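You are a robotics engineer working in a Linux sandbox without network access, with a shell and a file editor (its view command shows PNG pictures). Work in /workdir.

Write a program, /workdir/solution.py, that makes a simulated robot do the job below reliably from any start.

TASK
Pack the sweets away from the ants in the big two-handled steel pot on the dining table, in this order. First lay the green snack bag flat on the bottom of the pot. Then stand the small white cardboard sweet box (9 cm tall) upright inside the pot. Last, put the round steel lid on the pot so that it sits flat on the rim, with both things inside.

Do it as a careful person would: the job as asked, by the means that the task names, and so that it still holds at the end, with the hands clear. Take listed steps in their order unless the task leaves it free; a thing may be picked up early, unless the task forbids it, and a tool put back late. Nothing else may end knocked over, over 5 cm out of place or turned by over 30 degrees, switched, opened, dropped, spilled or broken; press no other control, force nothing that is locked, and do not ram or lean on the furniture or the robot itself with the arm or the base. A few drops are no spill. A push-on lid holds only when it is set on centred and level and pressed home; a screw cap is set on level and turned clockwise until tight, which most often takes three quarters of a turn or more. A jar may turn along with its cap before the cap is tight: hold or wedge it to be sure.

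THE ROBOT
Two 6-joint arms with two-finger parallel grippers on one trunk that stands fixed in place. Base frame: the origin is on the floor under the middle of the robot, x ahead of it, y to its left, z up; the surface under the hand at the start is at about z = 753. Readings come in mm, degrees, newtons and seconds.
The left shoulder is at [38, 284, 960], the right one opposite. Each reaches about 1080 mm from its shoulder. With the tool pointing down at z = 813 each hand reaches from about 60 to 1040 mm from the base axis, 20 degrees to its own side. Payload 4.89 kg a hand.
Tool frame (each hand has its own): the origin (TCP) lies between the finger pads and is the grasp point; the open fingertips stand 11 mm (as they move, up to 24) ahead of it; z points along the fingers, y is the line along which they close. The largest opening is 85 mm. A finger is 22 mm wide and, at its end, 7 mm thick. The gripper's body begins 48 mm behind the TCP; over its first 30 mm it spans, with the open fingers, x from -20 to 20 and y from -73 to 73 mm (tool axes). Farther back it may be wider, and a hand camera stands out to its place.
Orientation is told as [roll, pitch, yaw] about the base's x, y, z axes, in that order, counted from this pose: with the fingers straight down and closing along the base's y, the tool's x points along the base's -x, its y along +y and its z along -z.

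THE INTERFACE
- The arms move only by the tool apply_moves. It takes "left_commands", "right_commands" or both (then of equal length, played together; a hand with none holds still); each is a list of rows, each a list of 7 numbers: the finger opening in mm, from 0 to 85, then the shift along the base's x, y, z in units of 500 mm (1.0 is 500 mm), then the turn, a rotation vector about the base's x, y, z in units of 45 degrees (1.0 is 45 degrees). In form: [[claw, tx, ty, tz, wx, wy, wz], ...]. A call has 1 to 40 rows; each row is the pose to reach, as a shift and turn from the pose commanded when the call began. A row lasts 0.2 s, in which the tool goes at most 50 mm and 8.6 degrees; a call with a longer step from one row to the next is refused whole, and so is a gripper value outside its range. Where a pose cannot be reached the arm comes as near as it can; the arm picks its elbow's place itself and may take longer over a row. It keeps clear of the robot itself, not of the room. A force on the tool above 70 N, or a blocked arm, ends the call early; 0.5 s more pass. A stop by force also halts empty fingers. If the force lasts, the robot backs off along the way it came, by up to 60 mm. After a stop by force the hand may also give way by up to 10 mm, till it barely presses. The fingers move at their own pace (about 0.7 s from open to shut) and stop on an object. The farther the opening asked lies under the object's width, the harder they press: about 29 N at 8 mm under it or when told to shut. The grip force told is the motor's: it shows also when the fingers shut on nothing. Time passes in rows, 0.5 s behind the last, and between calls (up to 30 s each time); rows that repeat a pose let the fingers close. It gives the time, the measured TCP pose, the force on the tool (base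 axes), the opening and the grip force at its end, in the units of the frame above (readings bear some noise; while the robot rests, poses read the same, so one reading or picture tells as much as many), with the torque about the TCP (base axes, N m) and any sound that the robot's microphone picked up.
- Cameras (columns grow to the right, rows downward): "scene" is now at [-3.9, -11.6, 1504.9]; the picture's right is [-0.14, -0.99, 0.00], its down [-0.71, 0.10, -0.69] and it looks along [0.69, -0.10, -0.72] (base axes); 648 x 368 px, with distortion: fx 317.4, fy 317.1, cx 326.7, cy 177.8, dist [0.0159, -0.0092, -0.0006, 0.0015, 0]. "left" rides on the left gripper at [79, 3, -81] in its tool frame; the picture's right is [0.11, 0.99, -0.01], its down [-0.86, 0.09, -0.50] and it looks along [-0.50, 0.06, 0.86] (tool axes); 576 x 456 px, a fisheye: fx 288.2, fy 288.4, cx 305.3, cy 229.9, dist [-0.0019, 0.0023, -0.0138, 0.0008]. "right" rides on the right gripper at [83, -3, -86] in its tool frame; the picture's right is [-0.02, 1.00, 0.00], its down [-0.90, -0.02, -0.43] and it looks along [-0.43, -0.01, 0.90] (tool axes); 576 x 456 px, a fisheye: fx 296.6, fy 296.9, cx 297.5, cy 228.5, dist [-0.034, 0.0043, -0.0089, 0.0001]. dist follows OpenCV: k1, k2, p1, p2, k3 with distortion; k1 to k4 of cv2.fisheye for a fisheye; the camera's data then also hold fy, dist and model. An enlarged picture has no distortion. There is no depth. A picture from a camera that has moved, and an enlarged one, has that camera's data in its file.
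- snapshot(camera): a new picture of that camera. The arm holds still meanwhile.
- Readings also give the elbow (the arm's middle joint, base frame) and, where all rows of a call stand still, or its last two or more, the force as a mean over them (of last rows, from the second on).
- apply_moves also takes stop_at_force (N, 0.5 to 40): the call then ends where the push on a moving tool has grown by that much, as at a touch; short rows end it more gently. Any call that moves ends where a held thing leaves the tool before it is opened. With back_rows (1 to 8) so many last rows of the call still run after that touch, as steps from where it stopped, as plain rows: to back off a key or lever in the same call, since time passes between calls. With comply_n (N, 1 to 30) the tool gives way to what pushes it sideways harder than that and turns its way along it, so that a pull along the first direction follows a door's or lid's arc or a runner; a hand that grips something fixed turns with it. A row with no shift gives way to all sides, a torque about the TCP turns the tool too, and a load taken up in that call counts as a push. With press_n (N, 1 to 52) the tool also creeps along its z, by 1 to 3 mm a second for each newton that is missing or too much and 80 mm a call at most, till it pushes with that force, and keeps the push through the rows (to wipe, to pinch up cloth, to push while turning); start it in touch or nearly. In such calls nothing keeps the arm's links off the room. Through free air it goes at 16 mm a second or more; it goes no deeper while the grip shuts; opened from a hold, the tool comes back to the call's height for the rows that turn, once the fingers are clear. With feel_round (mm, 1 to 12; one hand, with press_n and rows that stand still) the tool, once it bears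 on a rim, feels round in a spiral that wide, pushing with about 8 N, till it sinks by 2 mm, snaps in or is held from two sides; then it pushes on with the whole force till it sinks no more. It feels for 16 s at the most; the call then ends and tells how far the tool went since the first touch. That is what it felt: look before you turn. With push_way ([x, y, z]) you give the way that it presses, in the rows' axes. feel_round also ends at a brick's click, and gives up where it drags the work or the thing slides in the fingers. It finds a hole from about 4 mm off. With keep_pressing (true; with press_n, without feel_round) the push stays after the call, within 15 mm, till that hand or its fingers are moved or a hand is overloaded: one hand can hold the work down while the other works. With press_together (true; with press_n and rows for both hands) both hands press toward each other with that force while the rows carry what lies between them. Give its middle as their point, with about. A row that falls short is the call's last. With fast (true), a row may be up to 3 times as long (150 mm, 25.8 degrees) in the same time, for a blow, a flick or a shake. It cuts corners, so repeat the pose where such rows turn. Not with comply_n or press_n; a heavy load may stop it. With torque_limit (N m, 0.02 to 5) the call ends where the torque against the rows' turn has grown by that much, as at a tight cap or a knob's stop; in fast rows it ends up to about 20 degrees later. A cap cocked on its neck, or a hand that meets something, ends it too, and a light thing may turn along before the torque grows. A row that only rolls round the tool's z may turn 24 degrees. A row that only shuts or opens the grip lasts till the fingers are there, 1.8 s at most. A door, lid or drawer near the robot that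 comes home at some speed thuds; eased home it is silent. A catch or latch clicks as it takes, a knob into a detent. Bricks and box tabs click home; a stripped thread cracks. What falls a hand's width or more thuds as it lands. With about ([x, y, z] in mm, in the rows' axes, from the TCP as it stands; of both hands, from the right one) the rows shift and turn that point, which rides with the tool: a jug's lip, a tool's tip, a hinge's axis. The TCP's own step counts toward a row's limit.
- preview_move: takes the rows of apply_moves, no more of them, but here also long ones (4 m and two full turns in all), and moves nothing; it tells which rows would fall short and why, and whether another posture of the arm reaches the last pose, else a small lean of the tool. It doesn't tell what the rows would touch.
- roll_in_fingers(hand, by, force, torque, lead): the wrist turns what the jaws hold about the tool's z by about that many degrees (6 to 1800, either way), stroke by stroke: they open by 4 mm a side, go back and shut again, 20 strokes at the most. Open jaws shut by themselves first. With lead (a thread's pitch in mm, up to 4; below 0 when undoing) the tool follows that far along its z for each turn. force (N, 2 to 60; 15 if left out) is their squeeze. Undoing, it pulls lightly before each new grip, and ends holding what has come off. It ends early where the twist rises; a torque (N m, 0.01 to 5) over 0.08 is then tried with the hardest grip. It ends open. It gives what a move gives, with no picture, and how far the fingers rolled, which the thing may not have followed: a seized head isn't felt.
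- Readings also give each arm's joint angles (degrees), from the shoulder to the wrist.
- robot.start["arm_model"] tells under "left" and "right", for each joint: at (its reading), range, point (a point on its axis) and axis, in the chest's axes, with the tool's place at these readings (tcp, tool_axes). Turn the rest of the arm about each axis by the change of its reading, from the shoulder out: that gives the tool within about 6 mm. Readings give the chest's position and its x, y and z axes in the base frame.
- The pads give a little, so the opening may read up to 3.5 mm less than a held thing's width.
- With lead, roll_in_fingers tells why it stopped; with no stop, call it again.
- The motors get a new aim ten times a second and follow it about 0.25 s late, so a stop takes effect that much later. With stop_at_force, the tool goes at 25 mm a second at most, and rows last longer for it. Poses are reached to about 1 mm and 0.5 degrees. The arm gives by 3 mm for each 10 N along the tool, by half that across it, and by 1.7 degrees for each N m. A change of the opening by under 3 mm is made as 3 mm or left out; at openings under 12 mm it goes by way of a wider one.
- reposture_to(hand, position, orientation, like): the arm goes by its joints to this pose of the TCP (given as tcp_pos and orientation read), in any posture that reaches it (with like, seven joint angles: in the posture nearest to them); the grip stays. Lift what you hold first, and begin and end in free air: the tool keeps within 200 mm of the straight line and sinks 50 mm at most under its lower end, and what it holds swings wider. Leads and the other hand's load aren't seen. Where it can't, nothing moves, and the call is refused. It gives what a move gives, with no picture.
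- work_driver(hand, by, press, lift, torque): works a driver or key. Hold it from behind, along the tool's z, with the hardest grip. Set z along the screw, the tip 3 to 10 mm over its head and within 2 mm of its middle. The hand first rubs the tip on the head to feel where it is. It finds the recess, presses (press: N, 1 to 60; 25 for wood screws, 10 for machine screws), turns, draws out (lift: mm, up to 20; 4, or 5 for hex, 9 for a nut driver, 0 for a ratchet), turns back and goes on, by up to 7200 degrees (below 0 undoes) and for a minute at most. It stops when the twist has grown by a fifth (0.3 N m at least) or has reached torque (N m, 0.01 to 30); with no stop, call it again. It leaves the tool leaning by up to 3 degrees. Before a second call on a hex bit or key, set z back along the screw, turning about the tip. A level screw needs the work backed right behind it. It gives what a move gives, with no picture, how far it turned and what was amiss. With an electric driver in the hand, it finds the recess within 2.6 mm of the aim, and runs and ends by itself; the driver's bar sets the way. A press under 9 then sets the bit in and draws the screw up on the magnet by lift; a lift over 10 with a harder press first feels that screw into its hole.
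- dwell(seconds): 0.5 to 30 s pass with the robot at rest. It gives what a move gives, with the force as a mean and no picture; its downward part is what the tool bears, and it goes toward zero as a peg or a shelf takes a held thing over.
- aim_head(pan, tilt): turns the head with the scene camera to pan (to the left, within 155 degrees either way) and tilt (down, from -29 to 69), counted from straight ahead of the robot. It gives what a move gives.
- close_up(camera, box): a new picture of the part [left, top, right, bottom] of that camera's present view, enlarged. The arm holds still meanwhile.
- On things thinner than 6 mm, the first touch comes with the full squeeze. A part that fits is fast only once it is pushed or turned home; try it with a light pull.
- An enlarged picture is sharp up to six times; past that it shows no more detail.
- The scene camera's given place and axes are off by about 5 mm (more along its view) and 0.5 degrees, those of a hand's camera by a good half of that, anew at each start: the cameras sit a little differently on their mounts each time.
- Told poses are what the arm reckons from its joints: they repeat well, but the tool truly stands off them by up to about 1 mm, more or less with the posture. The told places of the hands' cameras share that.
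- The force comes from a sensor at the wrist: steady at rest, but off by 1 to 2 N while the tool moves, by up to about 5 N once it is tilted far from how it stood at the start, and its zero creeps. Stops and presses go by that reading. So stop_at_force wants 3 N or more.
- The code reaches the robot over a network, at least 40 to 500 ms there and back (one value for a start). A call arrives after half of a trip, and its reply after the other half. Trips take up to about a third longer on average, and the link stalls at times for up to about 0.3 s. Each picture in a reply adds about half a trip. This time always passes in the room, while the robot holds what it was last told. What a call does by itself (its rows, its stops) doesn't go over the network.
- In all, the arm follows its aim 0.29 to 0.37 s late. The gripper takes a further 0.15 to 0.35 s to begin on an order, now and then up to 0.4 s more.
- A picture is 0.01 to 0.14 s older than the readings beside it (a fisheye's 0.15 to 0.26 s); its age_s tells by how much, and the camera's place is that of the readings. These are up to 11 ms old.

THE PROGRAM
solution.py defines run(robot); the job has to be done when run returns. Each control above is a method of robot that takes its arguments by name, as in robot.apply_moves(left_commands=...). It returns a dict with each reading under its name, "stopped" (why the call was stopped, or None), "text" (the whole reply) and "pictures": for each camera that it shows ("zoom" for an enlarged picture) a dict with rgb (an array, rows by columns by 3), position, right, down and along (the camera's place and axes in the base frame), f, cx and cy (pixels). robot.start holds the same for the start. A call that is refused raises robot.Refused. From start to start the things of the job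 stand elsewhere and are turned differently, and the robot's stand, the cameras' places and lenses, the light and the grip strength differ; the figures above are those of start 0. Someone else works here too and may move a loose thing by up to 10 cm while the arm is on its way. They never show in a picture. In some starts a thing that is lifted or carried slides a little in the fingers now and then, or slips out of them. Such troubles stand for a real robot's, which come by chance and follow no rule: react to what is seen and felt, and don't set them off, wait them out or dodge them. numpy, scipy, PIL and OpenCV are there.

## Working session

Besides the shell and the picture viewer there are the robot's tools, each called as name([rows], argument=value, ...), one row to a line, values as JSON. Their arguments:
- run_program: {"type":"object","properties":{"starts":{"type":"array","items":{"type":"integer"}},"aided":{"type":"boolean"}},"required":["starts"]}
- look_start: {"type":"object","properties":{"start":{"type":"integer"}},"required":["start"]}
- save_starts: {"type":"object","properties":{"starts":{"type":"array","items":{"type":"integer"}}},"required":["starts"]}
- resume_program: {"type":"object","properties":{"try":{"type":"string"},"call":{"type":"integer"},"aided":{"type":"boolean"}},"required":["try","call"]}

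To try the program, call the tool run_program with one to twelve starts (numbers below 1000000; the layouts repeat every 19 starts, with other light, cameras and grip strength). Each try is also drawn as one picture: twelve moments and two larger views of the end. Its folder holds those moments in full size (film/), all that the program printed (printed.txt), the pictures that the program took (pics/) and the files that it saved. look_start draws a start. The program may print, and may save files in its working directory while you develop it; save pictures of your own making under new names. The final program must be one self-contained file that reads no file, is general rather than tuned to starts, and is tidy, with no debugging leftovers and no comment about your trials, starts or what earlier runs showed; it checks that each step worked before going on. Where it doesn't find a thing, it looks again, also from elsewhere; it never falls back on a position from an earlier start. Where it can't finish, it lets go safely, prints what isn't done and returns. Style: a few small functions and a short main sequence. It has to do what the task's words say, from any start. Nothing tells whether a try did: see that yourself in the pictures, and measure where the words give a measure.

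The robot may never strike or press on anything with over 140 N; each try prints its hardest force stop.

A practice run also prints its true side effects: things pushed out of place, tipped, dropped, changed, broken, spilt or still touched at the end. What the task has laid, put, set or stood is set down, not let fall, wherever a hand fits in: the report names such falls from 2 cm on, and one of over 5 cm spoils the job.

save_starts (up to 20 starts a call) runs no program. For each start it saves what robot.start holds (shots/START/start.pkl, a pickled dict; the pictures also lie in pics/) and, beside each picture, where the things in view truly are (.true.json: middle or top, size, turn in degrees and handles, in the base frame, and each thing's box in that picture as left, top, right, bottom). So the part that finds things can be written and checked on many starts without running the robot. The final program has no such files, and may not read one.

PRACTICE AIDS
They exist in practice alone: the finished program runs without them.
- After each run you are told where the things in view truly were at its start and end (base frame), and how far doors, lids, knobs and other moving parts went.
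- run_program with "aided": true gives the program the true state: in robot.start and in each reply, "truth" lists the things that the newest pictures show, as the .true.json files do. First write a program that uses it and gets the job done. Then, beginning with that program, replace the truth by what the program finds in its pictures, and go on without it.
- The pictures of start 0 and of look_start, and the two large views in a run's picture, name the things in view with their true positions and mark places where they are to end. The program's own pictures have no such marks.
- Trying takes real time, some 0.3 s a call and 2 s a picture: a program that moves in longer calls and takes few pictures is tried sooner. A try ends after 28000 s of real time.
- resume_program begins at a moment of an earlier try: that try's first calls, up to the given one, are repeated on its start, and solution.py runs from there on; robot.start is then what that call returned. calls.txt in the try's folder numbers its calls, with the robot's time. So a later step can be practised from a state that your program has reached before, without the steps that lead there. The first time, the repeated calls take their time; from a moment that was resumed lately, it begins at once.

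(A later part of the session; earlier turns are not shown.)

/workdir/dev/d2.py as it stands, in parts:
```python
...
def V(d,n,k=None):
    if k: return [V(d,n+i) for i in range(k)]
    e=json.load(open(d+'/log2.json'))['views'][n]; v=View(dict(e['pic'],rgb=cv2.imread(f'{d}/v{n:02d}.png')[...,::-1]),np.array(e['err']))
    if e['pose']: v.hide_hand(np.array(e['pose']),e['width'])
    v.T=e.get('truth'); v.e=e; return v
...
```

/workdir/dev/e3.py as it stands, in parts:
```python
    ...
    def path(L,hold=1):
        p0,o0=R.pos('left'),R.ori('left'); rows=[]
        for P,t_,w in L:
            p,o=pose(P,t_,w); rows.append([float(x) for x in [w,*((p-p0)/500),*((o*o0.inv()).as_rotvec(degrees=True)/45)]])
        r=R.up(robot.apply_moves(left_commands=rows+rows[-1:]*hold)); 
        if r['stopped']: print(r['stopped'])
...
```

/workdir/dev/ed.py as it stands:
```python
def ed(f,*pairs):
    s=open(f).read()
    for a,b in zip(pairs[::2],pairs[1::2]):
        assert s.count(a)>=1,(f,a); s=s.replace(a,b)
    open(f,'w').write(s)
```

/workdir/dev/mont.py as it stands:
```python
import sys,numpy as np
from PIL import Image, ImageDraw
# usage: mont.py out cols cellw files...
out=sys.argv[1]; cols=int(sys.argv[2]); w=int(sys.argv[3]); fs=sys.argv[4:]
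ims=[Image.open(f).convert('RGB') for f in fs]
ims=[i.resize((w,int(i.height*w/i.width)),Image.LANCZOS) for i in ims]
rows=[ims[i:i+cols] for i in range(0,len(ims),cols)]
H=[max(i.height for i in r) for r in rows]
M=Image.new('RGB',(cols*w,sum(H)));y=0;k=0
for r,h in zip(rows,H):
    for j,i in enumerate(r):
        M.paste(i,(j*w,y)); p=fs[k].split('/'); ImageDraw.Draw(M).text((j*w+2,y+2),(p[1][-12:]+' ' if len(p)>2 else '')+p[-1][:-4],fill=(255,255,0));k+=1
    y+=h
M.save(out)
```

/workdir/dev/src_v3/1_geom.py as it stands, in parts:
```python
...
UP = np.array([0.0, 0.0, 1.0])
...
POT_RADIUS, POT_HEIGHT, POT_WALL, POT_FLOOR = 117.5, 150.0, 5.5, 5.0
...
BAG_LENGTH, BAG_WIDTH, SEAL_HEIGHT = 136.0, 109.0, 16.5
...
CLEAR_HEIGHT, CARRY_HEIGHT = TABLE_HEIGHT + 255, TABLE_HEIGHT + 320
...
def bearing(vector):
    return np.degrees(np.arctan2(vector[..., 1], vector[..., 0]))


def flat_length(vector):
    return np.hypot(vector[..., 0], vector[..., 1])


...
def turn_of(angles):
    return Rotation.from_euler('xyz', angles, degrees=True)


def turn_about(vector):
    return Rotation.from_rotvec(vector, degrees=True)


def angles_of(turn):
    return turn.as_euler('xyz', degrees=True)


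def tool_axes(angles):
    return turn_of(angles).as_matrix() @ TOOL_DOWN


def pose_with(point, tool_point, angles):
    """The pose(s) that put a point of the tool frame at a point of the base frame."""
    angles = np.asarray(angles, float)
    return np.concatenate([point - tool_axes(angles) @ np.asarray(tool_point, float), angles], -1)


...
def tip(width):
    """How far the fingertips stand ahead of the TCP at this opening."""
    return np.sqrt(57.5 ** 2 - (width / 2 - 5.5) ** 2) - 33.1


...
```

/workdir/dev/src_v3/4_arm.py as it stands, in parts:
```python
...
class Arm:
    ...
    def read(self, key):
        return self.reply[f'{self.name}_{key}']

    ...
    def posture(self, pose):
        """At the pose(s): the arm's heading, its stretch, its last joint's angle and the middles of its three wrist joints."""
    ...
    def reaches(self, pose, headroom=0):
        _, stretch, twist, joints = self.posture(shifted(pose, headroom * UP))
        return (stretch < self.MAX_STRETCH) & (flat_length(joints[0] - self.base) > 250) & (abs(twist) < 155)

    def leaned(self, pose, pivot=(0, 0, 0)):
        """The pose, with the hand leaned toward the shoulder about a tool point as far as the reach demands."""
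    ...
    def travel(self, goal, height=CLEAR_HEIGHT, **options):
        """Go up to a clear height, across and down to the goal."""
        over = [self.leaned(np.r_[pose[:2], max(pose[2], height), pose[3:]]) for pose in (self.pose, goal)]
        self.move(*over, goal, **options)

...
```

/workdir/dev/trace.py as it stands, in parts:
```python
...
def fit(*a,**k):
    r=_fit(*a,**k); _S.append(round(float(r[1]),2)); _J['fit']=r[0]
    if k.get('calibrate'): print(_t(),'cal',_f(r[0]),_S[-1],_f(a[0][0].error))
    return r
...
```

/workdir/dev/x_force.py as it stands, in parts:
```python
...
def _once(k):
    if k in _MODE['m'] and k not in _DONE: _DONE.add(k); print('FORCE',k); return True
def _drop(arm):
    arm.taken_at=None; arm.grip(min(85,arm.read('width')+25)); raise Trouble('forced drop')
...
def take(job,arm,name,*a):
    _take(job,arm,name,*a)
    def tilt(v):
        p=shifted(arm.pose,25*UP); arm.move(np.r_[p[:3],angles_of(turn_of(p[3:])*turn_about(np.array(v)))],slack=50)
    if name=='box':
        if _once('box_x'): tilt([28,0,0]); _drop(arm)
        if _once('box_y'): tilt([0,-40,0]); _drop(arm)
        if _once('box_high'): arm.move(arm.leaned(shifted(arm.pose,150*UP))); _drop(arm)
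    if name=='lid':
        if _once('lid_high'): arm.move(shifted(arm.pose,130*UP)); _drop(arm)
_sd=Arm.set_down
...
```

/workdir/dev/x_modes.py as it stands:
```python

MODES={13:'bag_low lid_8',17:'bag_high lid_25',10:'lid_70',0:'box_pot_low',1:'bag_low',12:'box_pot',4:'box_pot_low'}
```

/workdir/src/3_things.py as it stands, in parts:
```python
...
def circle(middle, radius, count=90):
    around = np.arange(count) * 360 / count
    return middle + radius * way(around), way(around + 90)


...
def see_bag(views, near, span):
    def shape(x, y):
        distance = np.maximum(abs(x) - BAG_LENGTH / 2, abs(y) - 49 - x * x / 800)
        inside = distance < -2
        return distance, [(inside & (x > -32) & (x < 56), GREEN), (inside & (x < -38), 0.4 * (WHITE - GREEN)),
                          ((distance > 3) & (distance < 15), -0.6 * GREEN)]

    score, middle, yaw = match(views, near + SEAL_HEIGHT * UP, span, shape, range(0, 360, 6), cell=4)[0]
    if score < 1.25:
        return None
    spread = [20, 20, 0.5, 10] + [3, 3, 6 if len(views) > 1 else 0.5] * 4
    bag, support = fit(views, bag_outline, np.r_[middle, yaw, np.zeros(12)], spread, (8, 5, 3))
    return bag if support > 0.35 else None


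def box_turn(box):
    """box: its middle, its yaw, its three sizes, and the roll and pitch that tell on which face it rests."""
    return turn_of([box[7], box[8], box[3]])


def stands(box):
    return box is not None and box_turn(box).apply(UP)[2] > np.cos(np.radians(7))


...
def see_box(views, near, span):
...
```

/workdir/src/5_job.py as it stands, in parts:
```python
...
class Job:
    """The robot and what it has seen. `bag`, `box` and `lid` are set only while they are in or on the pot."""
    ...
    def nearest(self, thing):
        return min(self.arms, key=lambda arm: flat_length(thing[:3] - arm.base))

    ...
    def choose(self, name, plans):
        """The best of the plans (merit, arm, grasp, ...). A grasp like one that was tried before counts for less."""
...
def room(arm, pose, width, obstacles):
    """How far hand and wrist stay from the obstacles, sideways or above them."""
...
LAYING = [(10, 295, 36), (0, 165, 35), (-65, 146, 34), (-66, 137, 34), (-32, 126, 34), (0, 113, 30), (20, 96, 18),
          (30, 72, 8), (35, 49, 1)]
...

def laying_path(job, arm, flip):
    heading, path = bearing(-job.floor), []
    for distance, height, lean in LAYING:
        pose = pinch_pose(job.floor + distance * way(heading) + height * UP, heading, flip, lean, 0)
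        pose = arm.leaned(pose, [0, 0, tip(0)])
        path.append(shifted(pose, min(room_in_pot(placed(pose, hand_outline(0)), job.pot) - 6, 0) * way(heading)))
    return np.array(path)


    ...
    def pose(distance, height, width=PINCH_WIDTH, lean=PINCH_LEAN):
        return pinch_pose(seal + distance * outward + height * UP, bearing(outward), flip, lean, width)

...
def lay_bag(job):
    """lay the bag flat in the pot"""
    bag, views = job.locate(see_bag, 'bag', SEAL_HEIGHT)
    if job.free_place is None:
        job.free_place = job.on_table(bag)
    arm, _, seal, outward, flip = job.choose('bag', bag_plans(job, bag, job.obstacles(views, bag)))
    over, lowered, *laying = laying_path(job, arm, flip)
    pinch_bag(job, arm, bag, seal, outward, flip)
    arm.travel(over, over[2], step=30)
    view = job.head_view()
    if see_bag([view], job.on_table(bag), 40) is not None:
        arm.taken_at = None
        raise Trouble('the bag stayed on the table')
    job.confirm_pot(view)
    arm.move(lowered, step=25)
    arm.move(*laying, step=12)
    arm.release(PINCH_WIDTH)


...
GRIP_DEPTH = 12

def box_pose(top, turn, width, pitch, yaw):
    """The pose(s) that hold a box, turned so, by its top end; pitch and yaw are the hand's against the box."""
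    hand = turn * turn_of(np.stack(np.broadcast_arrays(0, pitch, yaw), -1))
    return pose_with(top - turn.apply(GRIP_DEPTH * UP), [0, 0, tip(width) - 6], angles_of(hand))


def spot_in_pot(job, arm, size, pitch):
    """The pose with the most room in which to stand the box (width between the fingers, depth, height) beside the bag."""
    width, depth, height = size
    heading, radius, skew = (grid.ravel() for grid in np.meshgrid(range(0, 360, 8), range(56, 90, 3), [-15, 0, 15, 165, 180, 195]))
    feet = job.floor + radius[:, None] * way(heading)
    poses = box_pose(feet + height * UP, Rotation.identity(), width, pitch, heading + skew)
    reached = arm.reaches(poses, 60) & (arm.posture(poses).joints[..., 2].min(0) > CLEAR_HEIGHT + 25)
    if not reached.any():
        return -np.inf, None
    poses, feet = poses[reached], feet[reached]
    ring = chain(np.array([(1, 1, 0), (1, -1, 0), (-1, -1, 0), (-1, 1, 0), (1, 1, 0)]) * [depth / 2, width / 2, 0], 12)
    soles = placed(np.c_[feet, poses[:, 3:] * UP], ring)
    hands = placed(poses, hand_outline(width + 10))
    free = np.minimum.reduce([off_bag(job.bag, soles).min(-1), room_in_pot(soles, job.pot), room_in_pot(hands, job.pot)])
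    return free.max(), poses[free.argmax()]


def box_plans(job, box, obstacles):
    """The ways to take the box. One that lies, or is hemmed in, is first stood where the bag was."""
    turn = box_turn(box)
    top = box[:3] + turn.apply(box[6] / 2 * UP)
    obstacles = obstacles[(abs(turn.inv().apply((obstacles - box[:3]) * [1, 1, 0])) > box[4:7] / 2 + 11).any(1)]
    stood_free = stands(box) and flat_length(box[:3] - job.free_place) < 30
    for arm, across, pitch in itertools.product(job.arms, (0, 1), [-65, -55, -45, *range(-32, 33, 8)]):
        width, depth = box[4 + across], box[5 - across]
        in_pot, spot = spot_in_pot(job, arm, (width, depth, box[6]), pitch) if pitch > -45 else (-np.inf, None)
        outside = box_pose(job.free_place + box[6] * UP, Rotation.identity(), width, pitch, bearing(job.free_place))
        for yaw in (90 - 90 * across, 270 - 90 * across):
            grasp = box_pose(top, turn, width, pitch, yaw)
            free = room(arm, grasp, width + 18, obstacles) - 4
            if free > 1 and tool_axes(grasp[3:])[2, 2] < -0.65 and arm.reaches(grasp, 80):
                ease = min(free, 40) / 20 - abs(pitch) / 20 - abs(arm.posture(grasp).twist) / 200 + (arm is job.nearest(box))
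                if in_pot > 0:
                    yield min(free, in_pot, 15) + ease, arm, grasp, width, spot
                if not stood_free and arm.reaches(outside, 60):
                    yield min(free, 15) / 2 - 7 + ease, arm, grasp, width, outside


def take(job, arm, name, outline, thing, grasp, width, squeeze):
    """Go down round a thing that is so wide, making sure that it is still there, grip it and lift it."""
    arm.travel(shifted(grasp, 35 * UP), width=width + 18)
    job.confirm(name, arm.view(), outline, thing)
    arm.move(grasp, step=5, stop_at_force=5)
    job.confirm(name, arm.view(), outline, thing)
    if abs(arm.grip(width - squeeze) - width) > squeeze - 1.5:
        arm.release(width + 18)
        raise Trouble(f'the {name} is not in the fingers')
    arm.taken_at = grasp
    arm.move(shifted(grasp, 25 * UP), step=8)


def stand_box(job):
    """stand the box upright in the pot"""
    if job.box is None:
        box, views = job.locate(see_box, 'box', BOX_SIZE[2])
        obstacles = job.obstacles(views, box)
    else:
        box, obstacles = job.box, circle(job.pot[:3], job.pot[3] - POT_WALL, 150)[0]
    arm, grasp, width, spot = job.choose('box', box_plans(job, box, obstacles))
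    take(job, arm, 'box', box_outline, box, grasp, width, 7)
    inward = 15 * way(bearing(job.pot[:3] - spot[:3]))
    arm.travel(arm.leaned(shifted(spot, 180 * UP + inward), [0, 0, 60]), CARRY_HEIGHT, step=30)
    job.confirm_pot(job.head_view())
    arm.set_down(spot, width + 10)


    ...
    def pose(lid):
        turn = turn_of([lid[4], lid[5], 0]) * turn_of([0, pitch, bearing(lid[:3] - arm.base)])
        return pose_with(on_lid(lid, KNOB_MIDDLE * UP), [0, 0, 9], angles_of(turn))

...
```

```bash
cd /workdir; grep -v "see_pot\|see_bag" runs/027_start61/out.txt | cut -c1-220 | sed -n 12,32p; grep -n -B3 -A1 "left the tool" runs/027_start61/calls.txt | cut -c1-250; grep -h -B3 "slipped" runs/027_start{48,55}/out.txt | cut -c1-200; grep -l slipped runs/*/printed.txt
```

```text
141 see_box v20+3 None m0.98 0.34 0.44 m0.77 0.32 0.34 m1.23 0.41 0.27 | T [564.0, -182.0, 785.0] yaw 115.0 tilt 0
141 see_box v19+1 [566.9, -177.5, 787.3, 117.4, 47.0, 28.1, 84.0, -0.0, 0.0] m1.44 0.97 0.73 m0.86 0.61 0.81 m1.19 0.42 0.49 
159 see_box v23+4 [563.2, -182.1, 784.8, 115.2, 47.0, 27.1, 84.3, 0.5, 0.1] m1.32 0.96 0.74 m0.73 0.29 0.23 m0.62 0.33 0.34 | T [564.0, -182.0, 785.0] yaw 115.0 tilt 0
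167 plan box 12.6 left [567, -180, 830, 0, 16, 25] 47 [800, 103, 836, 0, 16, 20]
173 unmoved box_outline v27 True 0.84 [2.1, 0.3]
176 unmoved box_outline v28 True 0.97 [2.1, 0.9]
178 grip 40.0 45.6 13.7
183 STOP left left [-143.6, -172.5, 55.1] [0.4, 0.1, -0.2] stopped in row 14 (left hand): the held thing left the tool; the commanded pose is now the measured one
183 ['heard: thud']
Trouble: the load slipped out of the fingers.
188 ['heard: thud']
201 see_box v30+3 None m0.99 0.34 0.42 m0.77 0.32 0.34 m1.24 0.44 0.21 | T [806.0, -163.0, 757.0] yaw -62.0 tilt 90
201 see_box v29+1 [810.8, -158.4, 758.3, 296.8, 47.3, 28.6, 84.5, 90.0, 0.0] m1.16 0.47 0.7 m1.17 0.95 0.79 m1.19 0.43 0.56 
219 see_box v33+4 [805.6, -163.2, 756.8, 297.9, 46.9, 28.8, 83.0, 89.8, -0.1] m0.44 0.47 0.13 m1.31 0.93 0.34 m0.61 0.21 0.2 | T [806.0, -163.0, 757.0] yaw -62.0 tilt 90
Trouble: no hand can get at the box and bring it to the pot.
240 see_box v38+3 None m0.99 0.32 0.48 m0.78 0.33 0.38 m1.24 0.45 0.21 | T [806.0, -163.0, 757.0] yaw -62.0 tilt 90
240 see_box v37+1 [810.7, -158.2, 758.3, 297.4, 47.3, 28.6, 84.5, 90.0, 0.0] m1.15 0.42 0.72 m1.17 0.94 0.77 m1.17 0.42 0.55 
259 see_box v41+4 [805.7, -163.1, 756.8, 297.7, 46.8, 28.7, 83.0, 89.8, 0.2] m0.45 0.15 0.45 m1.32 0.92 0.34 m0.63 0.22 0.2 | T [806.0, -163.0, 757.0] yaw -62.0 tilt 90
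Trouble: no hand can get at the box and bring it to the pot.
280 see_box v46+3 None m1.00 0.33 0.5 m0.77 0.33 0.32 m1.25 0.42 0.29 | T [806.0, -163.0, 757.0] yaw -62.0 tilt 90
280 see_box v45+1 [810.7, -158.2, 758.3, 297.4, 47.3, 28.5, 84.5, 90.0, 0.0] m1.16 0.4 0.77 m1.17 0.93 0.45 m1.16 0.42 0.56 
167 unmoved box_outline v28 True 1.0 [0.9, -0.3]
170 grip 20.4 27.8 18.5
171 STOP right left [-0.3, -0.2, 0.1] [-0.7, -0.7, -0.5] stopped in row 4 (right hand): the held thing left the tool; the commanded pose is now the measured one
Trouble: the load slipped out of the fingers.
--
139 STOP right left [0.3, -0.4, 9.9] [-0.9, 1.1, 0.0] 
140 unmoved bag_outline v27 True 0.91 [0.7, -0.1]
154 STOP right left [-0.4, 0.8, -0.3] [0.2, -0.6, -0.3] stopped in row 26 (right hand): the held thing left the tool; the commanded pose is now the measured one
Trouble: the load slipped out of the fingers.
runs/013_start33/printed.txt
runs/015_start38/printed.txt
runs/027_start48/printed.txt
runs/027_start55/printed.txt
runs/027_start58/printed.txt
runs/027_start61/printed.txt
```

```bash
cd /workdir && grep "see_bag.*+3" runs/027_start{51,55,58}/out.txt | cut -c1-20,22-300 | grep -v "T \[[45]" | cut -c1-260; python dev/mont.py dev/v.png 3 576 runs/027_start61/v33.png runs/027_start61/v29.png runs/027_start50/v33.png runs/027_start51/v32.png runs/027_start55/v32.png runs/027_start58/v$(grep "see_bag.*+3" runs/027_start58/out.txt | tail -1 | sed 's/.* v\([0-9]*\)+3.*/\1/').png
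```

```text
runs/027_start51/outtxt:206 see_bag v30+3 None m1.42 0.35 | T [786.0, -46.0, 771.0] top 63 z [4, 36, 52, 4]
runs/027_start55/outtxt:172 see_bag v29+3 [814.6, -108.3, 774.5, 153.9, -0.0, 3.4, -0.1, 4.1, 2.6, -8.9, 2.7, -5.9, -3.0, -6.9, -0.2, -2.3] m1.83 0.92 | T [813.0, -107.0, 771.0] top 32 z [29, 23, 12, 32]
runs/027_start55/outtxt:247 see_bag v40+3 [814.0, -108.4, 774.5, 153.8, -0.6, 3.5, 1.1, 4.9, 2.2, -4.9, 3.1, -5.7, -1.1, -7.6, -0.0, -2.4] m1.84 0.91 | T [813.0, -107.0, 771.0] top 32 z [29, 23, 12, 32]
runs/027_start58/outtxt:667 see_bag v95+3 None m1.20 | T [795.0, 100.0, 792.0] top 62 z [50, 42, 49, 28]
```

View /workdir/dev/v.png

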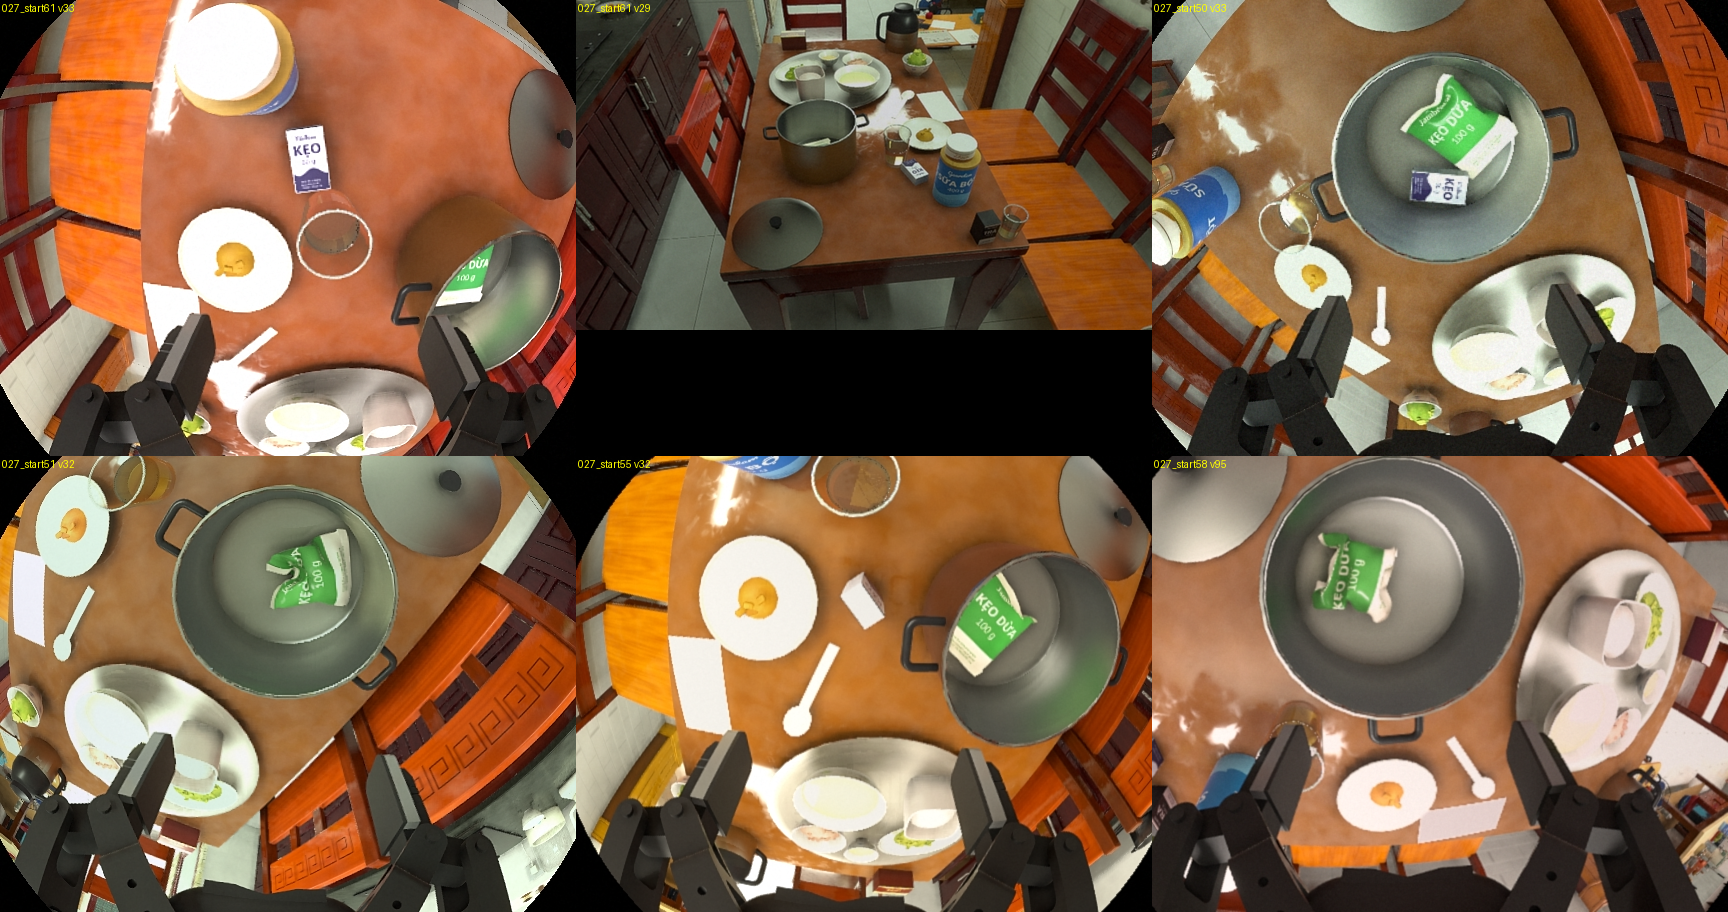

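```bash
cd /workdir && python - <<'E'
import sys,re; sys.path.insert(0,'dev')
from ed import ed
s=open('src/5_job.py').read()
a=s.index('def box_pose'); b=s.index('def spot_in_pot')
s=s[:a]+'''def box_pose(held, turn, width, pitch, yaw):
    """The pose(s) that hold a box, turned so, at a point; pitch and yaw are the hand's against the box."""
    hand = turn * turn_of(np.stack(np.broadcast_arrays(0, pitch, yaw), -1))
    return pose_with(held, [0, 0, tip(width) - 6], angles_of(hand))


'''+s[b:]
a=s.index('def box_plans'); b=s.index('def take(')
s=s[:a]+'''def room_at_box(arm, grasp, width, obstacles):
    possible = tool_axes(grasp[3:])[2, 2] < -0.65 and arm.reaches(grasp, 80)
    return room(arm, grasp, width + 18, obstacles) - 4 if possible else -np.inf


def standing_plans(job, box, obstacles):
    """The ways to take the box by its top end. One that lies, or is hemmed in, is first stood where the bag was."""
    turn, height = box_turn(box), box[6] - GRIP_DEPTH
    held = box[:3] + turn.apply((height - box[6] / 2) * UP)
    stood_free = stands(box) and flat_length(box[:3] - job.free_place) < 30
    for arm, across, pitch in itertools.product(job.arms, (0, 1), [-65, -55, -45, *range(-32, 33, 8)]):
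        width, depth = box[4 + across], box[5 - across]
        in_pot, spot = spot_in_pot(job, arm, (width, depth, height), pitch) if pitch > -45 else (-np.inf, None)
        outside = box_pose(job.free_place + height * UP, Rotation.identity(), width, pitch, bearing(job.free_place))
        for yaw in (90 - 90 * across, 270 - 90 * across):
            grasp = box_pose(held, turn, width, pitch, yaw)
            free = room_at_box(arm, grasp, width, obstacles)
            ease = min(free, 40) / 20 - abs(pitch) / 20 - abs(arm.posture(grasp).twist) / 200 + (arm is job.nearest(box))
            if free > 1 and in_pot > 0:
                yield min(free, in_pot, 15) + ease, arm, grasp, width, spot
            if free > 1 and not stood_free and arm.reaches(outside, 60):
                yield min(free, 15) / 2 - 7 + ease, arm, grasp, width, outside


def clearing_plans(job, box, obstacles):
    """The ways to take a lying box by its middle and lay it where the bag was, with its top end toward the robot."""
    turn, level = box_turn(box), turn_of([*np.round(box[7:] / 90) * 90, 0])
    laid = turn_about((bearing(-job.free_place) - bearing(level.apply(UP))) * UP) * level
    middle = job.free_place + abs(level.apply(box[4:7])) / 2 * UP
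    pitches = [sign * pitch for sign in (1, -1) for pitch in range(60, 121, 15)]
    for arm, yaw, pitch, skew, along in itertools.product(job.arms, range(0, 360, 90), pitches, (0, 15, -15), (0, 18, -18)):
        width = box[4] if yaw % 180 else box[5]
        grasp = box_pose(box[:3] + turn.apply(along * UP) + 4 * UP, turn, width, pitch, yaw + skew)
        spot = box_pose(middle + laid.apply(along * UP) + 4 * UP, laid, width, pitch, yaw)
        free = room_at_box(arm, grasp, width, obstacles)
        if free > 0 and arm.reaches(spot, 60):
            yield min(free, 20) / 2 - 16 - abs(skew) / 5 - (abs(along) + abs(abs(pitch) - 90)) / 20, arm, grasp, width, spot


'''+s[b:]
open('src/5_job.py','w').write(s)
ed('src/5_job.py','(width between the fingers, depth, height)','(width between the fingers, depth, grip height)',
'''    arm, grasp, width, spot = job.choose('box', box_plans(job, box, obstacles))
''','''    obstacles = obstacles[(abs(box_turn(box).inv().apply((obstacles - box[:3]) * [1, 1, 0])) > box[4:7] / 2 + 11).any(1)]
    plans = [*standing_plans(job, box, obstacles), *(() if stands(box) else clearing_plans(job, box, obstacles))]
    arm, grasp, width, spot = job.choose('box', plans)
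''','''        obstacles = job.obstacles(views, box)
    else:
        box, obstacles = job.box, circle(job.pot[:3], job.pot[3] - POT_WALL, 150)[0]
    obstacles = obstacles[(abs(box_turn(box).inv().apply((obstacles - box[:3]) * [1, 1, 0])) > box[4:7] / 2 + 11).any(1)]
''','''        obstacles = job.obstacles(views, box)
        offsets = box_turn(box).inv().apply((obstacles - box[:3]) * [1, 1, 0])
        obstacles = obstacles[(abs(offsets) > box[4:7] / 2 + 11).any(1)]
    else:
        box, obstacles = job.box, circle(job.pot[:3], job.pot[3] - POT_WALL, 150)[0]
''','''    heading, path = bearing(-job.floor), []
    for distance, height, lean in LAYING:
''','''    heading, path = bearing(-job.floor), []
    for distance, height, lean in LAYING:
        height -= min(height, BAG_LENGTH) * shortening
''','def laying_path(job, arm, flip):\n','''def laying_path(job, arm, flip, shortening=0):
    """The poses along LAYING, kept clear of the rim, for a bag that creases have shortened by that share."""
''',"laying = laying_path(job, arm, flip)","laying = laying_path(job, arm, flip, 0.12 * (len(job.tried['bag']) > 1))")
ed('src/3_things.py','''    if score < 1.25:
        return None
    spread = [20, 20, 0.5, 10] + [3, 3, 6 if len(views) > 1 else 0.5] * 4
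    bag, support = fit(views, bag_outline, np.r_[middle, yaw, np.zeros(12)], spread, (8, 5, 3))
    return bag if support > 0.35 else None
''','''    if score < (1.0 if len(views) > 1 else 1.25):
        return None
    spread = [20, 20, 0.5, 10] + [3, 3, 6 if len(views) > 1 else 0.5] * 4
    return fit(views, bag_outline, np.r_[middle, yaw, np.zeros(12)], spread, (8, 5, 3))[0]
''')
ed('dev/x_force.py',"    if name=='lid':\n","""        for f in (0,3,5,7):
            if _once('carry%d'%f):
                p=arm.pose; arm.travel(arm.leaned(np.r_[p[:2]+f/10*(job.pot[:2]-p[:2]),CARRY_HEIGHT-(0 if f else 120),p[3:]]),CARRY_HEIGHT-(0 if f else 120),step=30); _drop(arm)
    if name=='lid':
        for f in (3,6):
            if _once('lidc%d'%f):
                p=arm.pose; arm.travel(np.r_[p[:2]+f/10*(job.pot[:2]-p[:2]),job.pot[2]+96,p[3:]],job.pot[2]+96,step=25); _drop(arm)
""")
E
grep -h "see_bag.*+[34] None" runs/0{13,14,20,22,27}*/out.txt | grep -o " m[0-9.]*" | sort | tail -5 | tr '\n' ' '
echo "
MODES={4:'carry5',12:'box_pot',0:'carry3 lidc3',1:'carry5 lidc6',8:'carry3',15:'carry7',10:'carry0 lidc6',18:'carry3'}" > dev/x_modes.py
sh dev/mk.sh dev/trace.py dev/x_keys.py dev/x_modes.py dev/x_force.py
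cat > dev/t7.py <<'E'
exec(open('/workdir/dev/d2.py').read())
st=pickle.load(open(sorted(glob.glob('shots/*1/start.pkl'))[0],'rb'))
job=Job(types.SimpleNamespace(start=st)); job.table=743; job.pot=np.array([871,129,893,118]); job.free_place=np.array([577,-40,743.])
vs=V('runs/027_start61',33,4); box=see_box(vs,np.array([806,-163,743.]),130); ob=job.obstacles(vs,box)
t=time.time(); P=sorted(clearing_plans(job,box,ob),key=lambda p:-p[0]); print(len(P),time.time()-t); print([(round(p[0],1),p[1].name,*p[2:]) for p in P[:2]])
job.pot=np.array([800,57,893,118]); vs=V('runs/027_start50',31,3); box=see_box(vs,job.floor,100); print(box); ob=circle(job.pot[:3], job.pot[3] - POT_WALL, 150)[0]
P=sorted(clearing_plans(job,box,ob),key=lambda p:-p[0]); print(len(P)); print([(round(p[0],1),p[1].name,*p[2:]) for p in P[:2]])
E
python dev/t7.py
```

```text
 m1.05  m1.06  m1.20  m1.27  m1.42 1061 solution.py
12 0.21554851531982422
[(-14.4, 'left', array([ 813.1, -155.3,  773.4,   17.3,   28.7, -143.6]), 46.8444012452878, array([587.2, -40.7, 774.9,   0. ,  30. , 176. ])), (-14.6, 'left', array([ 800.3, -161.6,  775. ,   15.6,   14.3, -148.2]), 46.8444012452878, array([573. , -39.7, 776.4,  -0. ,  15. , 176. ]))]
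[855.1  23.9 762.1 144.2  45.8  28.7  82.9  89.9   0. ]
0
[]
```

```bash
cd /workdir; grep "see_bag.*+[34] None m\(1\|0.9\|0.8\)" runs/0{13,14,20,22,27}*/out.txt | cut -c1-150
cat >> dev/t7.py <<'E'
turn=box_turn(box); R=[]
for arm,yaw,pitch,skew,along in itertools.product(job.arms,range(0,360,90),[s*p for s in (1,-1) for p in range(60,121,15)],(0,15,-15,22,-22),(0,18,-18)):
    width = box[4] if yaw % 180 else box[5]
    g=box_pose(box[:3]+turn.apply(along*UP)+4*UP,turn,width,pitch,yaw+skew); R.append((round(room_at_box(arm,g,width,ob),1),round(room_at_box(arm,g,width-8,ob),1),arm.name,yaw,pitch,skew,along))
print(sorted(R)[::-1][:8])
E
python dev/t7.py | tail -1
```

```text
runs/020_start57/out.txt:362 see_bag v64+3 None m1.27 0.3 | T [790.0, -19.0, 800.0] top 88 z [70, 15, 15, 81]
runs/027_start51/out.txt:206 see_bag v30+3 None m1.42 0.35 | T [786.0, -46.0, 771.0] top 63 z [4, 36, 52, 4]
runs/027_start51/out.txt:295 see_bag v55+4 None m1.05 | T [786.0, -46.0, 771.0] top 63 z [4, 36, 52, 4]
runs/027_start58/out.txt:667 see_bag v95+3 None m1.20 | T [795.0, 100.0, 792.0] top 62 z [50, 42, 49, 28]
runs/027_start58/out.txt:761 see_bag v120+4 None m1.06 | T [795.0, 100.0, 792.0] top 62 z [50, 42, 49, 28]
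[(1.8, 2.3, 'right', 270, -90, -22, 0), (1.8, 2.3, 'left', 270, -90, -22, 0), (1.2, 3.7, 'right', 90, 105, -22, 18), (1.2, 3.7, 'left', 90, 105, -22, 18), (0.6, 3.6, 'left', 270, -75, -22, -18), (-0.0, 2.8, 'right', 90, 90, -22, -18), (-0.0, 2.8, 'left', 90, 90, -22, -18), (-0.2, 2.7, 'right', 90, 105, -22, 0)]
```

```bash
cd /workdir && python - <<'E'
import sys,re; sys.path.insert(0,'dev')
from ed import ed
ed('src/5_job.py','''    pitches = [sign * pitch for sign in (1, -1) for pitch in range(60, 121, 15)]
''','''    pitches, skews = [*range(-120, -59, 15), *range(60, 121, 15)], range(-22, 23, 11)
''','pitches, (0, 15, -15), (0, 18, -18))','pitches, skews, (0, 18, -18))')
E
cat dev/x_modes.py; sh dev/mk.sh dev/trace.py dev/x_keys.py dev/x_modes.py dev/x_force.py
```

```text
MODES={4:'carry5',12:'box_pot',0:'carry3 lidc3',1:'carry5 lidc6',8:'carry3',15:'carry7',10:'carry0 lidc6',18:'carry3'}
1061 solution.py
```

run_program(starts=[61,50,57,58,46,53,48,56], aided=true)

```text
start 61: the program ran to its end; ended at 430 s after 178 calls; force stops 0; side effects: none; picture: runs/028_start61/film.png
truly, at the start (base frame, mm): coconut candy bag middle [577.0, -40.0, 757.0]; sweet box middle [564.0, -182.0, 785.0], turned 115.0 degrees; pot lid middle [587.0, 220.0, 765.0], turned 94.0 degrees; stock pot middle [871.0, 129.0, 818.0], turned 104.0 degrees; vitamin tub middle [722.0, -255.0, 918.0], turned 85.0 degrees; tea box middle [570.0, -316.0, 783.0], turned 104.0 degrees; milk powder tin middle [722.0, -260.0, 820.0], turned 85.0 degrees; small glass middle [578.0, -384.0, 786.0], turned 84.0 degrees; tea glass middle [873.0, -109.0, 798.0], turned 108.0 degrees
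truly, at the end (base frame, mm): pot lid middle [872.0, 128.0, 915.0], turned 96.0 degrees; stock pot middle [871.0, 129.0, 818.0], turned 104.0 degrees; small glass middle [578.0, -384.0, 786.0], turned 84.0 degrees
FORCE carry5
Trouble: forced drop.
Done.

start 50: the program ran to its end; ended at 367 s after 159 calls; force stops 0; side effects: gum box was dropped, not set down; sweet box was let fall 17 cm into its place; picture: runs/028_start50/film.png
truly, at the start (base frame, mm): coconut candy bag middle [502.0, -108.0, 757.0]; sweet box middle [528.0, -318.0, 785.0], turned 65.0 degrees; pot lid middle [526.0, 144.0, 764.0], turned 96.0 degrees; stock pot middle [800.0, 57.0, 818.0], turned 77.0 degrees; vitamin tub middle [658.0, -333.0, 919.0], turned 73.0 degrees; milk powder tin middle [656.0, -338.0, 821.0], turned 72.0 degrees; tea glass middle [773.0, -177.0, 798.0], turned 98.0 degrees; tea box middle [488.0, -388.0, 782.0], turned 98.0 degrees; small glass middle [542.0, -442.0, 785.0], turned 33.0 degrees; omelette plate middle [898.0, -277.0, 757.0], turned 91.0 degrees
truly, at the end (base frame, mm): pot lid middle [799.0, 57.0, 914.0], turned 107.0 degrees; stock pot middle [800.0, 57.0, 818.0], turned 77.0 degrees; vitamin tub middle [658.0, -333.0, 919.0], turned 73.0 degrees; tea box middle [488.0, -388.0, 782.0], turned 98.0 degrees; small glass middle [542.0, -442.0, 785.0], turned 33.0 degrees
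FORCE box_pot
Trouble: forced drop.
Trouble: the lid is no longer where it was.
Done.

start 57: the program ran to its end; ended at 594 s after 247 calls; force stops 0; side effects: none; picture: runs/028_start57/film.png
truly, at the start (base frame, mm): coconut candy bag middle [526.0, -121.0, 767.0]; sweet box middle [564.0, -243.0, 798.0], turned -96.0 degrees; pot lid middle [572.0, 138.0, 774.0], turned 72.0 degrees; stock pot middle [852.0, -3.0, 828.0], turned 73.0 degrees; vitamin tub middle [743.0, -350.0, 931.0], turned 133.0 degrees; milk powder tin middle [746.0, -354.0, 831.0], turned 132.0 degrees; tea glass middle [793.0, -217.0, 808.0], turned 101.0 degrees; tea box middle [492.0, -390.0, 795.0], turned 57.0 degrees; small glass middle [483.0, -463.0, 796.0], turned 76.0 degrees; omelette plate middle [900.0, -388.0, 765.0], turned 30.0 degrees
truly, at the end (base frame, mm): pot lid middle [857.0, -5.0, 925.0], turned 71.0 degrees; stock pot middle [857.0, -6.0, 828.0], turned 74.0 degrees; small glass middle [483.0, -463.0, 796.0], turned 76.0 degrees; tea box middle [492.0, -390.0, 795.0], turned 57.0 degrees; vitamin tub middle [743.0, -350.0, 931.0], turned 133.0 degrees
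FORCE carry3
Trouble: forced drop.
Trouble: the box is no longer where it was.
FORCE lidc3
Trouble: forced drop.
Done.

start 58: the program ran to its end; ended at 626 s after 235 calls; force stops 0; side effects: none; picture: runs/028_start58/film.png
truly, at the start (base frame, mm): coconut candy bag middle [521.0, -56.0, 770.0]; sweet box middle [508.0, -229.0, 798.0], turned 106.0 degrees; pot lid middle [558.0, 191.0, 778.0], turned 83.0 degrees; stock pot middle [827.0, 100.0, 831.0], turned 105.0 degrees; vitamin tub middle [672.0, -245.0, 933.0], turned 105.0 degrees; milk powder tin middle [673.0, -250.0, 835.0], turned 105.0 degrees; tea box middle [507.0, -334.0, 796.0], turned 103.0 degrees; tea glass middle [760.0, -123.0, 811.0], turned 82.0 degrees
truly, at the end (base frame, mm): pot lid middle [828.0, 99.0, 928.0], turned 124.0 degrees; stock pot middle [827.0, 99.0, 831.0], turned 105.0 degrees; tea box middle [507.0, -334.0, 796.0], turned 103.0 degrees; small glass middle [565.0, -402.0, 799.0], turned 53.0 degrees; vitamin tub middle [672.0, -245.0, 933.0], turned 105.0 degrees
FORCE carry5
Trouble: forced drop.
FORCE lidc6
Trouble: forced drop.
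Done.

start 46: the program ran to its end; ended at 407 s after 173 calls; force stops 0; side effects: none; picture: runs/028_start46/film.png
truly, at the start (base frame, mm): coconut candy bag middle [550.0, -181.0, 757.0]; sweet box middle [522.0, -331.0, 787.0], turned -94.0 degrees; pot lid middle [580.0, 76.0, 764.0], turned 78.0 degrees; stock pot middle [864.0, -37.0, 818.0], turned 110.0 degrees; vitamin tub middle [724.0, -416.0, 926.0], turned 138.0 degrees; tea box middle [527.0, -451.0, 784.0], turned 98.0 degrees; milk powder tin middle [728.0, -419.0, 825.0], turned 138.0 degrees; tea glass middle [768.0, -282.0, 798.0], turned 107.0 degrees; small glass middle [530.0, -525.0, 786.0], turned 80.0 degrees
truly, at the end (base frame, mm): pot lid middle [865.0, -37.0, 915.0], turned 59.0 degrees; stock pot middle [864.0, -37.0, 818.0], turned 110.0 degrees; vitamin tub middle [724.0, -416.0, 926.0], turned 138.0 degrees; tea box middle [527.0, -451.0, 784.0], turned 98.0 degrees; small glass middle [530.0, -525.0, 786.0], turned 80.0 degrees
FORCE carry3
Trouble: forced drop.
Done.

start 53: the program ran to its end; ended at 463 s after 178 calls; force stops 0; side effects: none; picture: runs/028_start53/film.png
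truly, at the start (base frame, mm): coconut candy bag middle [554.0, -130.0, 759.0]; sweet box middle [569.0, -303.0, 789.0], turned -141.0 degrees; pot lid middle [592.0, 121.0, 767.0], turned 86.0 degrees; stock pot middle [850.0, 25.0, 820.0], turned 100.0 degrees; vitamin tub middle [710.0, -345.0, 922.0], turned 62.0 degrees; milk powder tin middle [708.0, -350.0, 824.0], turned 62.0 degrees; tea box middle [542.0, -405.0, 787.0], turned 109.0 degrees; small glass middle [574.0, -473.0, 788.0], turned 80.0 degrees; tea glass middle [825.0, -220.0, 800.0], turned 90.0 degrees
truly, at the end (base frame, mm): pot lid middle [850.0, 25.0, 917.0], turned 89.0 degrees; stock pot middle [850.0, 25.0, 820.0], turned 100.0 degrees; vitamin tub middle [710.0, -345.0, 922.0], turned 62.0 degrees; tea box middle [542.0, -405.0, 787.0], turned 109.0 degrees; small glass middle [574.0, -473.0, 788.0], turned 80.0 degrees
FORCE carry7
Trouble: forced drop.
Done.

start 48: the program ran to its end; ended at 595 s after 253 calls; force stops 0; side effects: none; picture: runs/028_start48/film.png
truly, at the start (base frame, mm): coconut candy bag middle [573.0, -169.0, 755.0]; sweet box middle [686.0, -242.0, 783.0], turned -155.0 degrees; pot lid middle [605.0, 99.0, 763.0], turned 107.0 degrees; stock pot middle [875.0, 8.0, 816.0], turned 103.0 degrees; vitamin tub middle [817.0, -376.0, 916.0], turned 137.0 degrees; tea box middle [569.0, -447.0, 781.0], turned 106.0 degrees; tea glass middle [796.0, -231.0, 796.0], turned 138.0 degrees
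truly, at the end (base frame, mm): pot lid middle [875.0, 8.0, 913.0], turned 11.0 degrees; stock pot middle [875.0, 8.0, 816.0], turned 103.0 degrees; tea box middle [569.0, -447.0, 781.0], turned 106.0 degrees; small glass middle [595.0, -513.0, 784.0], turned 94.0 degrees
FORCE carry0
Trouble: forced drop.
Trouble: the load slipped out of the fingers.
Trouble: the load slipped out of the fingers.
FORCE lidc6
Trouble: forced drop.
Done.

start 56: the program ran to its end; ended at 534 s after 204 calls; force stops 0; side effects: none; picture: runs/028_start56/film.png
truly, at the start (base frame, mm): coconut candy bag middle [616.0, 7.0, 769.0]; sweet box middle [672.0, -122.0, 797.0], turned 56.0 degrees; pot lid middle [648.0, 254.0, 776.0], turned 85.0 degrees; stock pot middle [910.0, 166.0, 830.0], turned 101.0 degrees; vitamin tub middle [806.0, -220.0, 938.0], turned 137.0 degrees; tea box middle [608.0, -261.0, 795.0], turned 158.0 degrees; small glass middle [613.0, -338.0, 798.0], turned 83.0 degrees; milk powder tin middle [810.0, -223.0, 836.0], turned 137.0 degrees; tea glass middle [873.0, -55.0, 810.0], turned 105.0 degrees
truly, at the end (base frame, mm): pot lid middle [910.0, 166.0, 927.0], turned 84.0 degrees; stock pot middle [910.0, 166.0, 830.0], turned 101.0 degrees
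FORCE carry3
Trouble: forced drop.
Trouble: the pot is no longer where it was.
Done.
```

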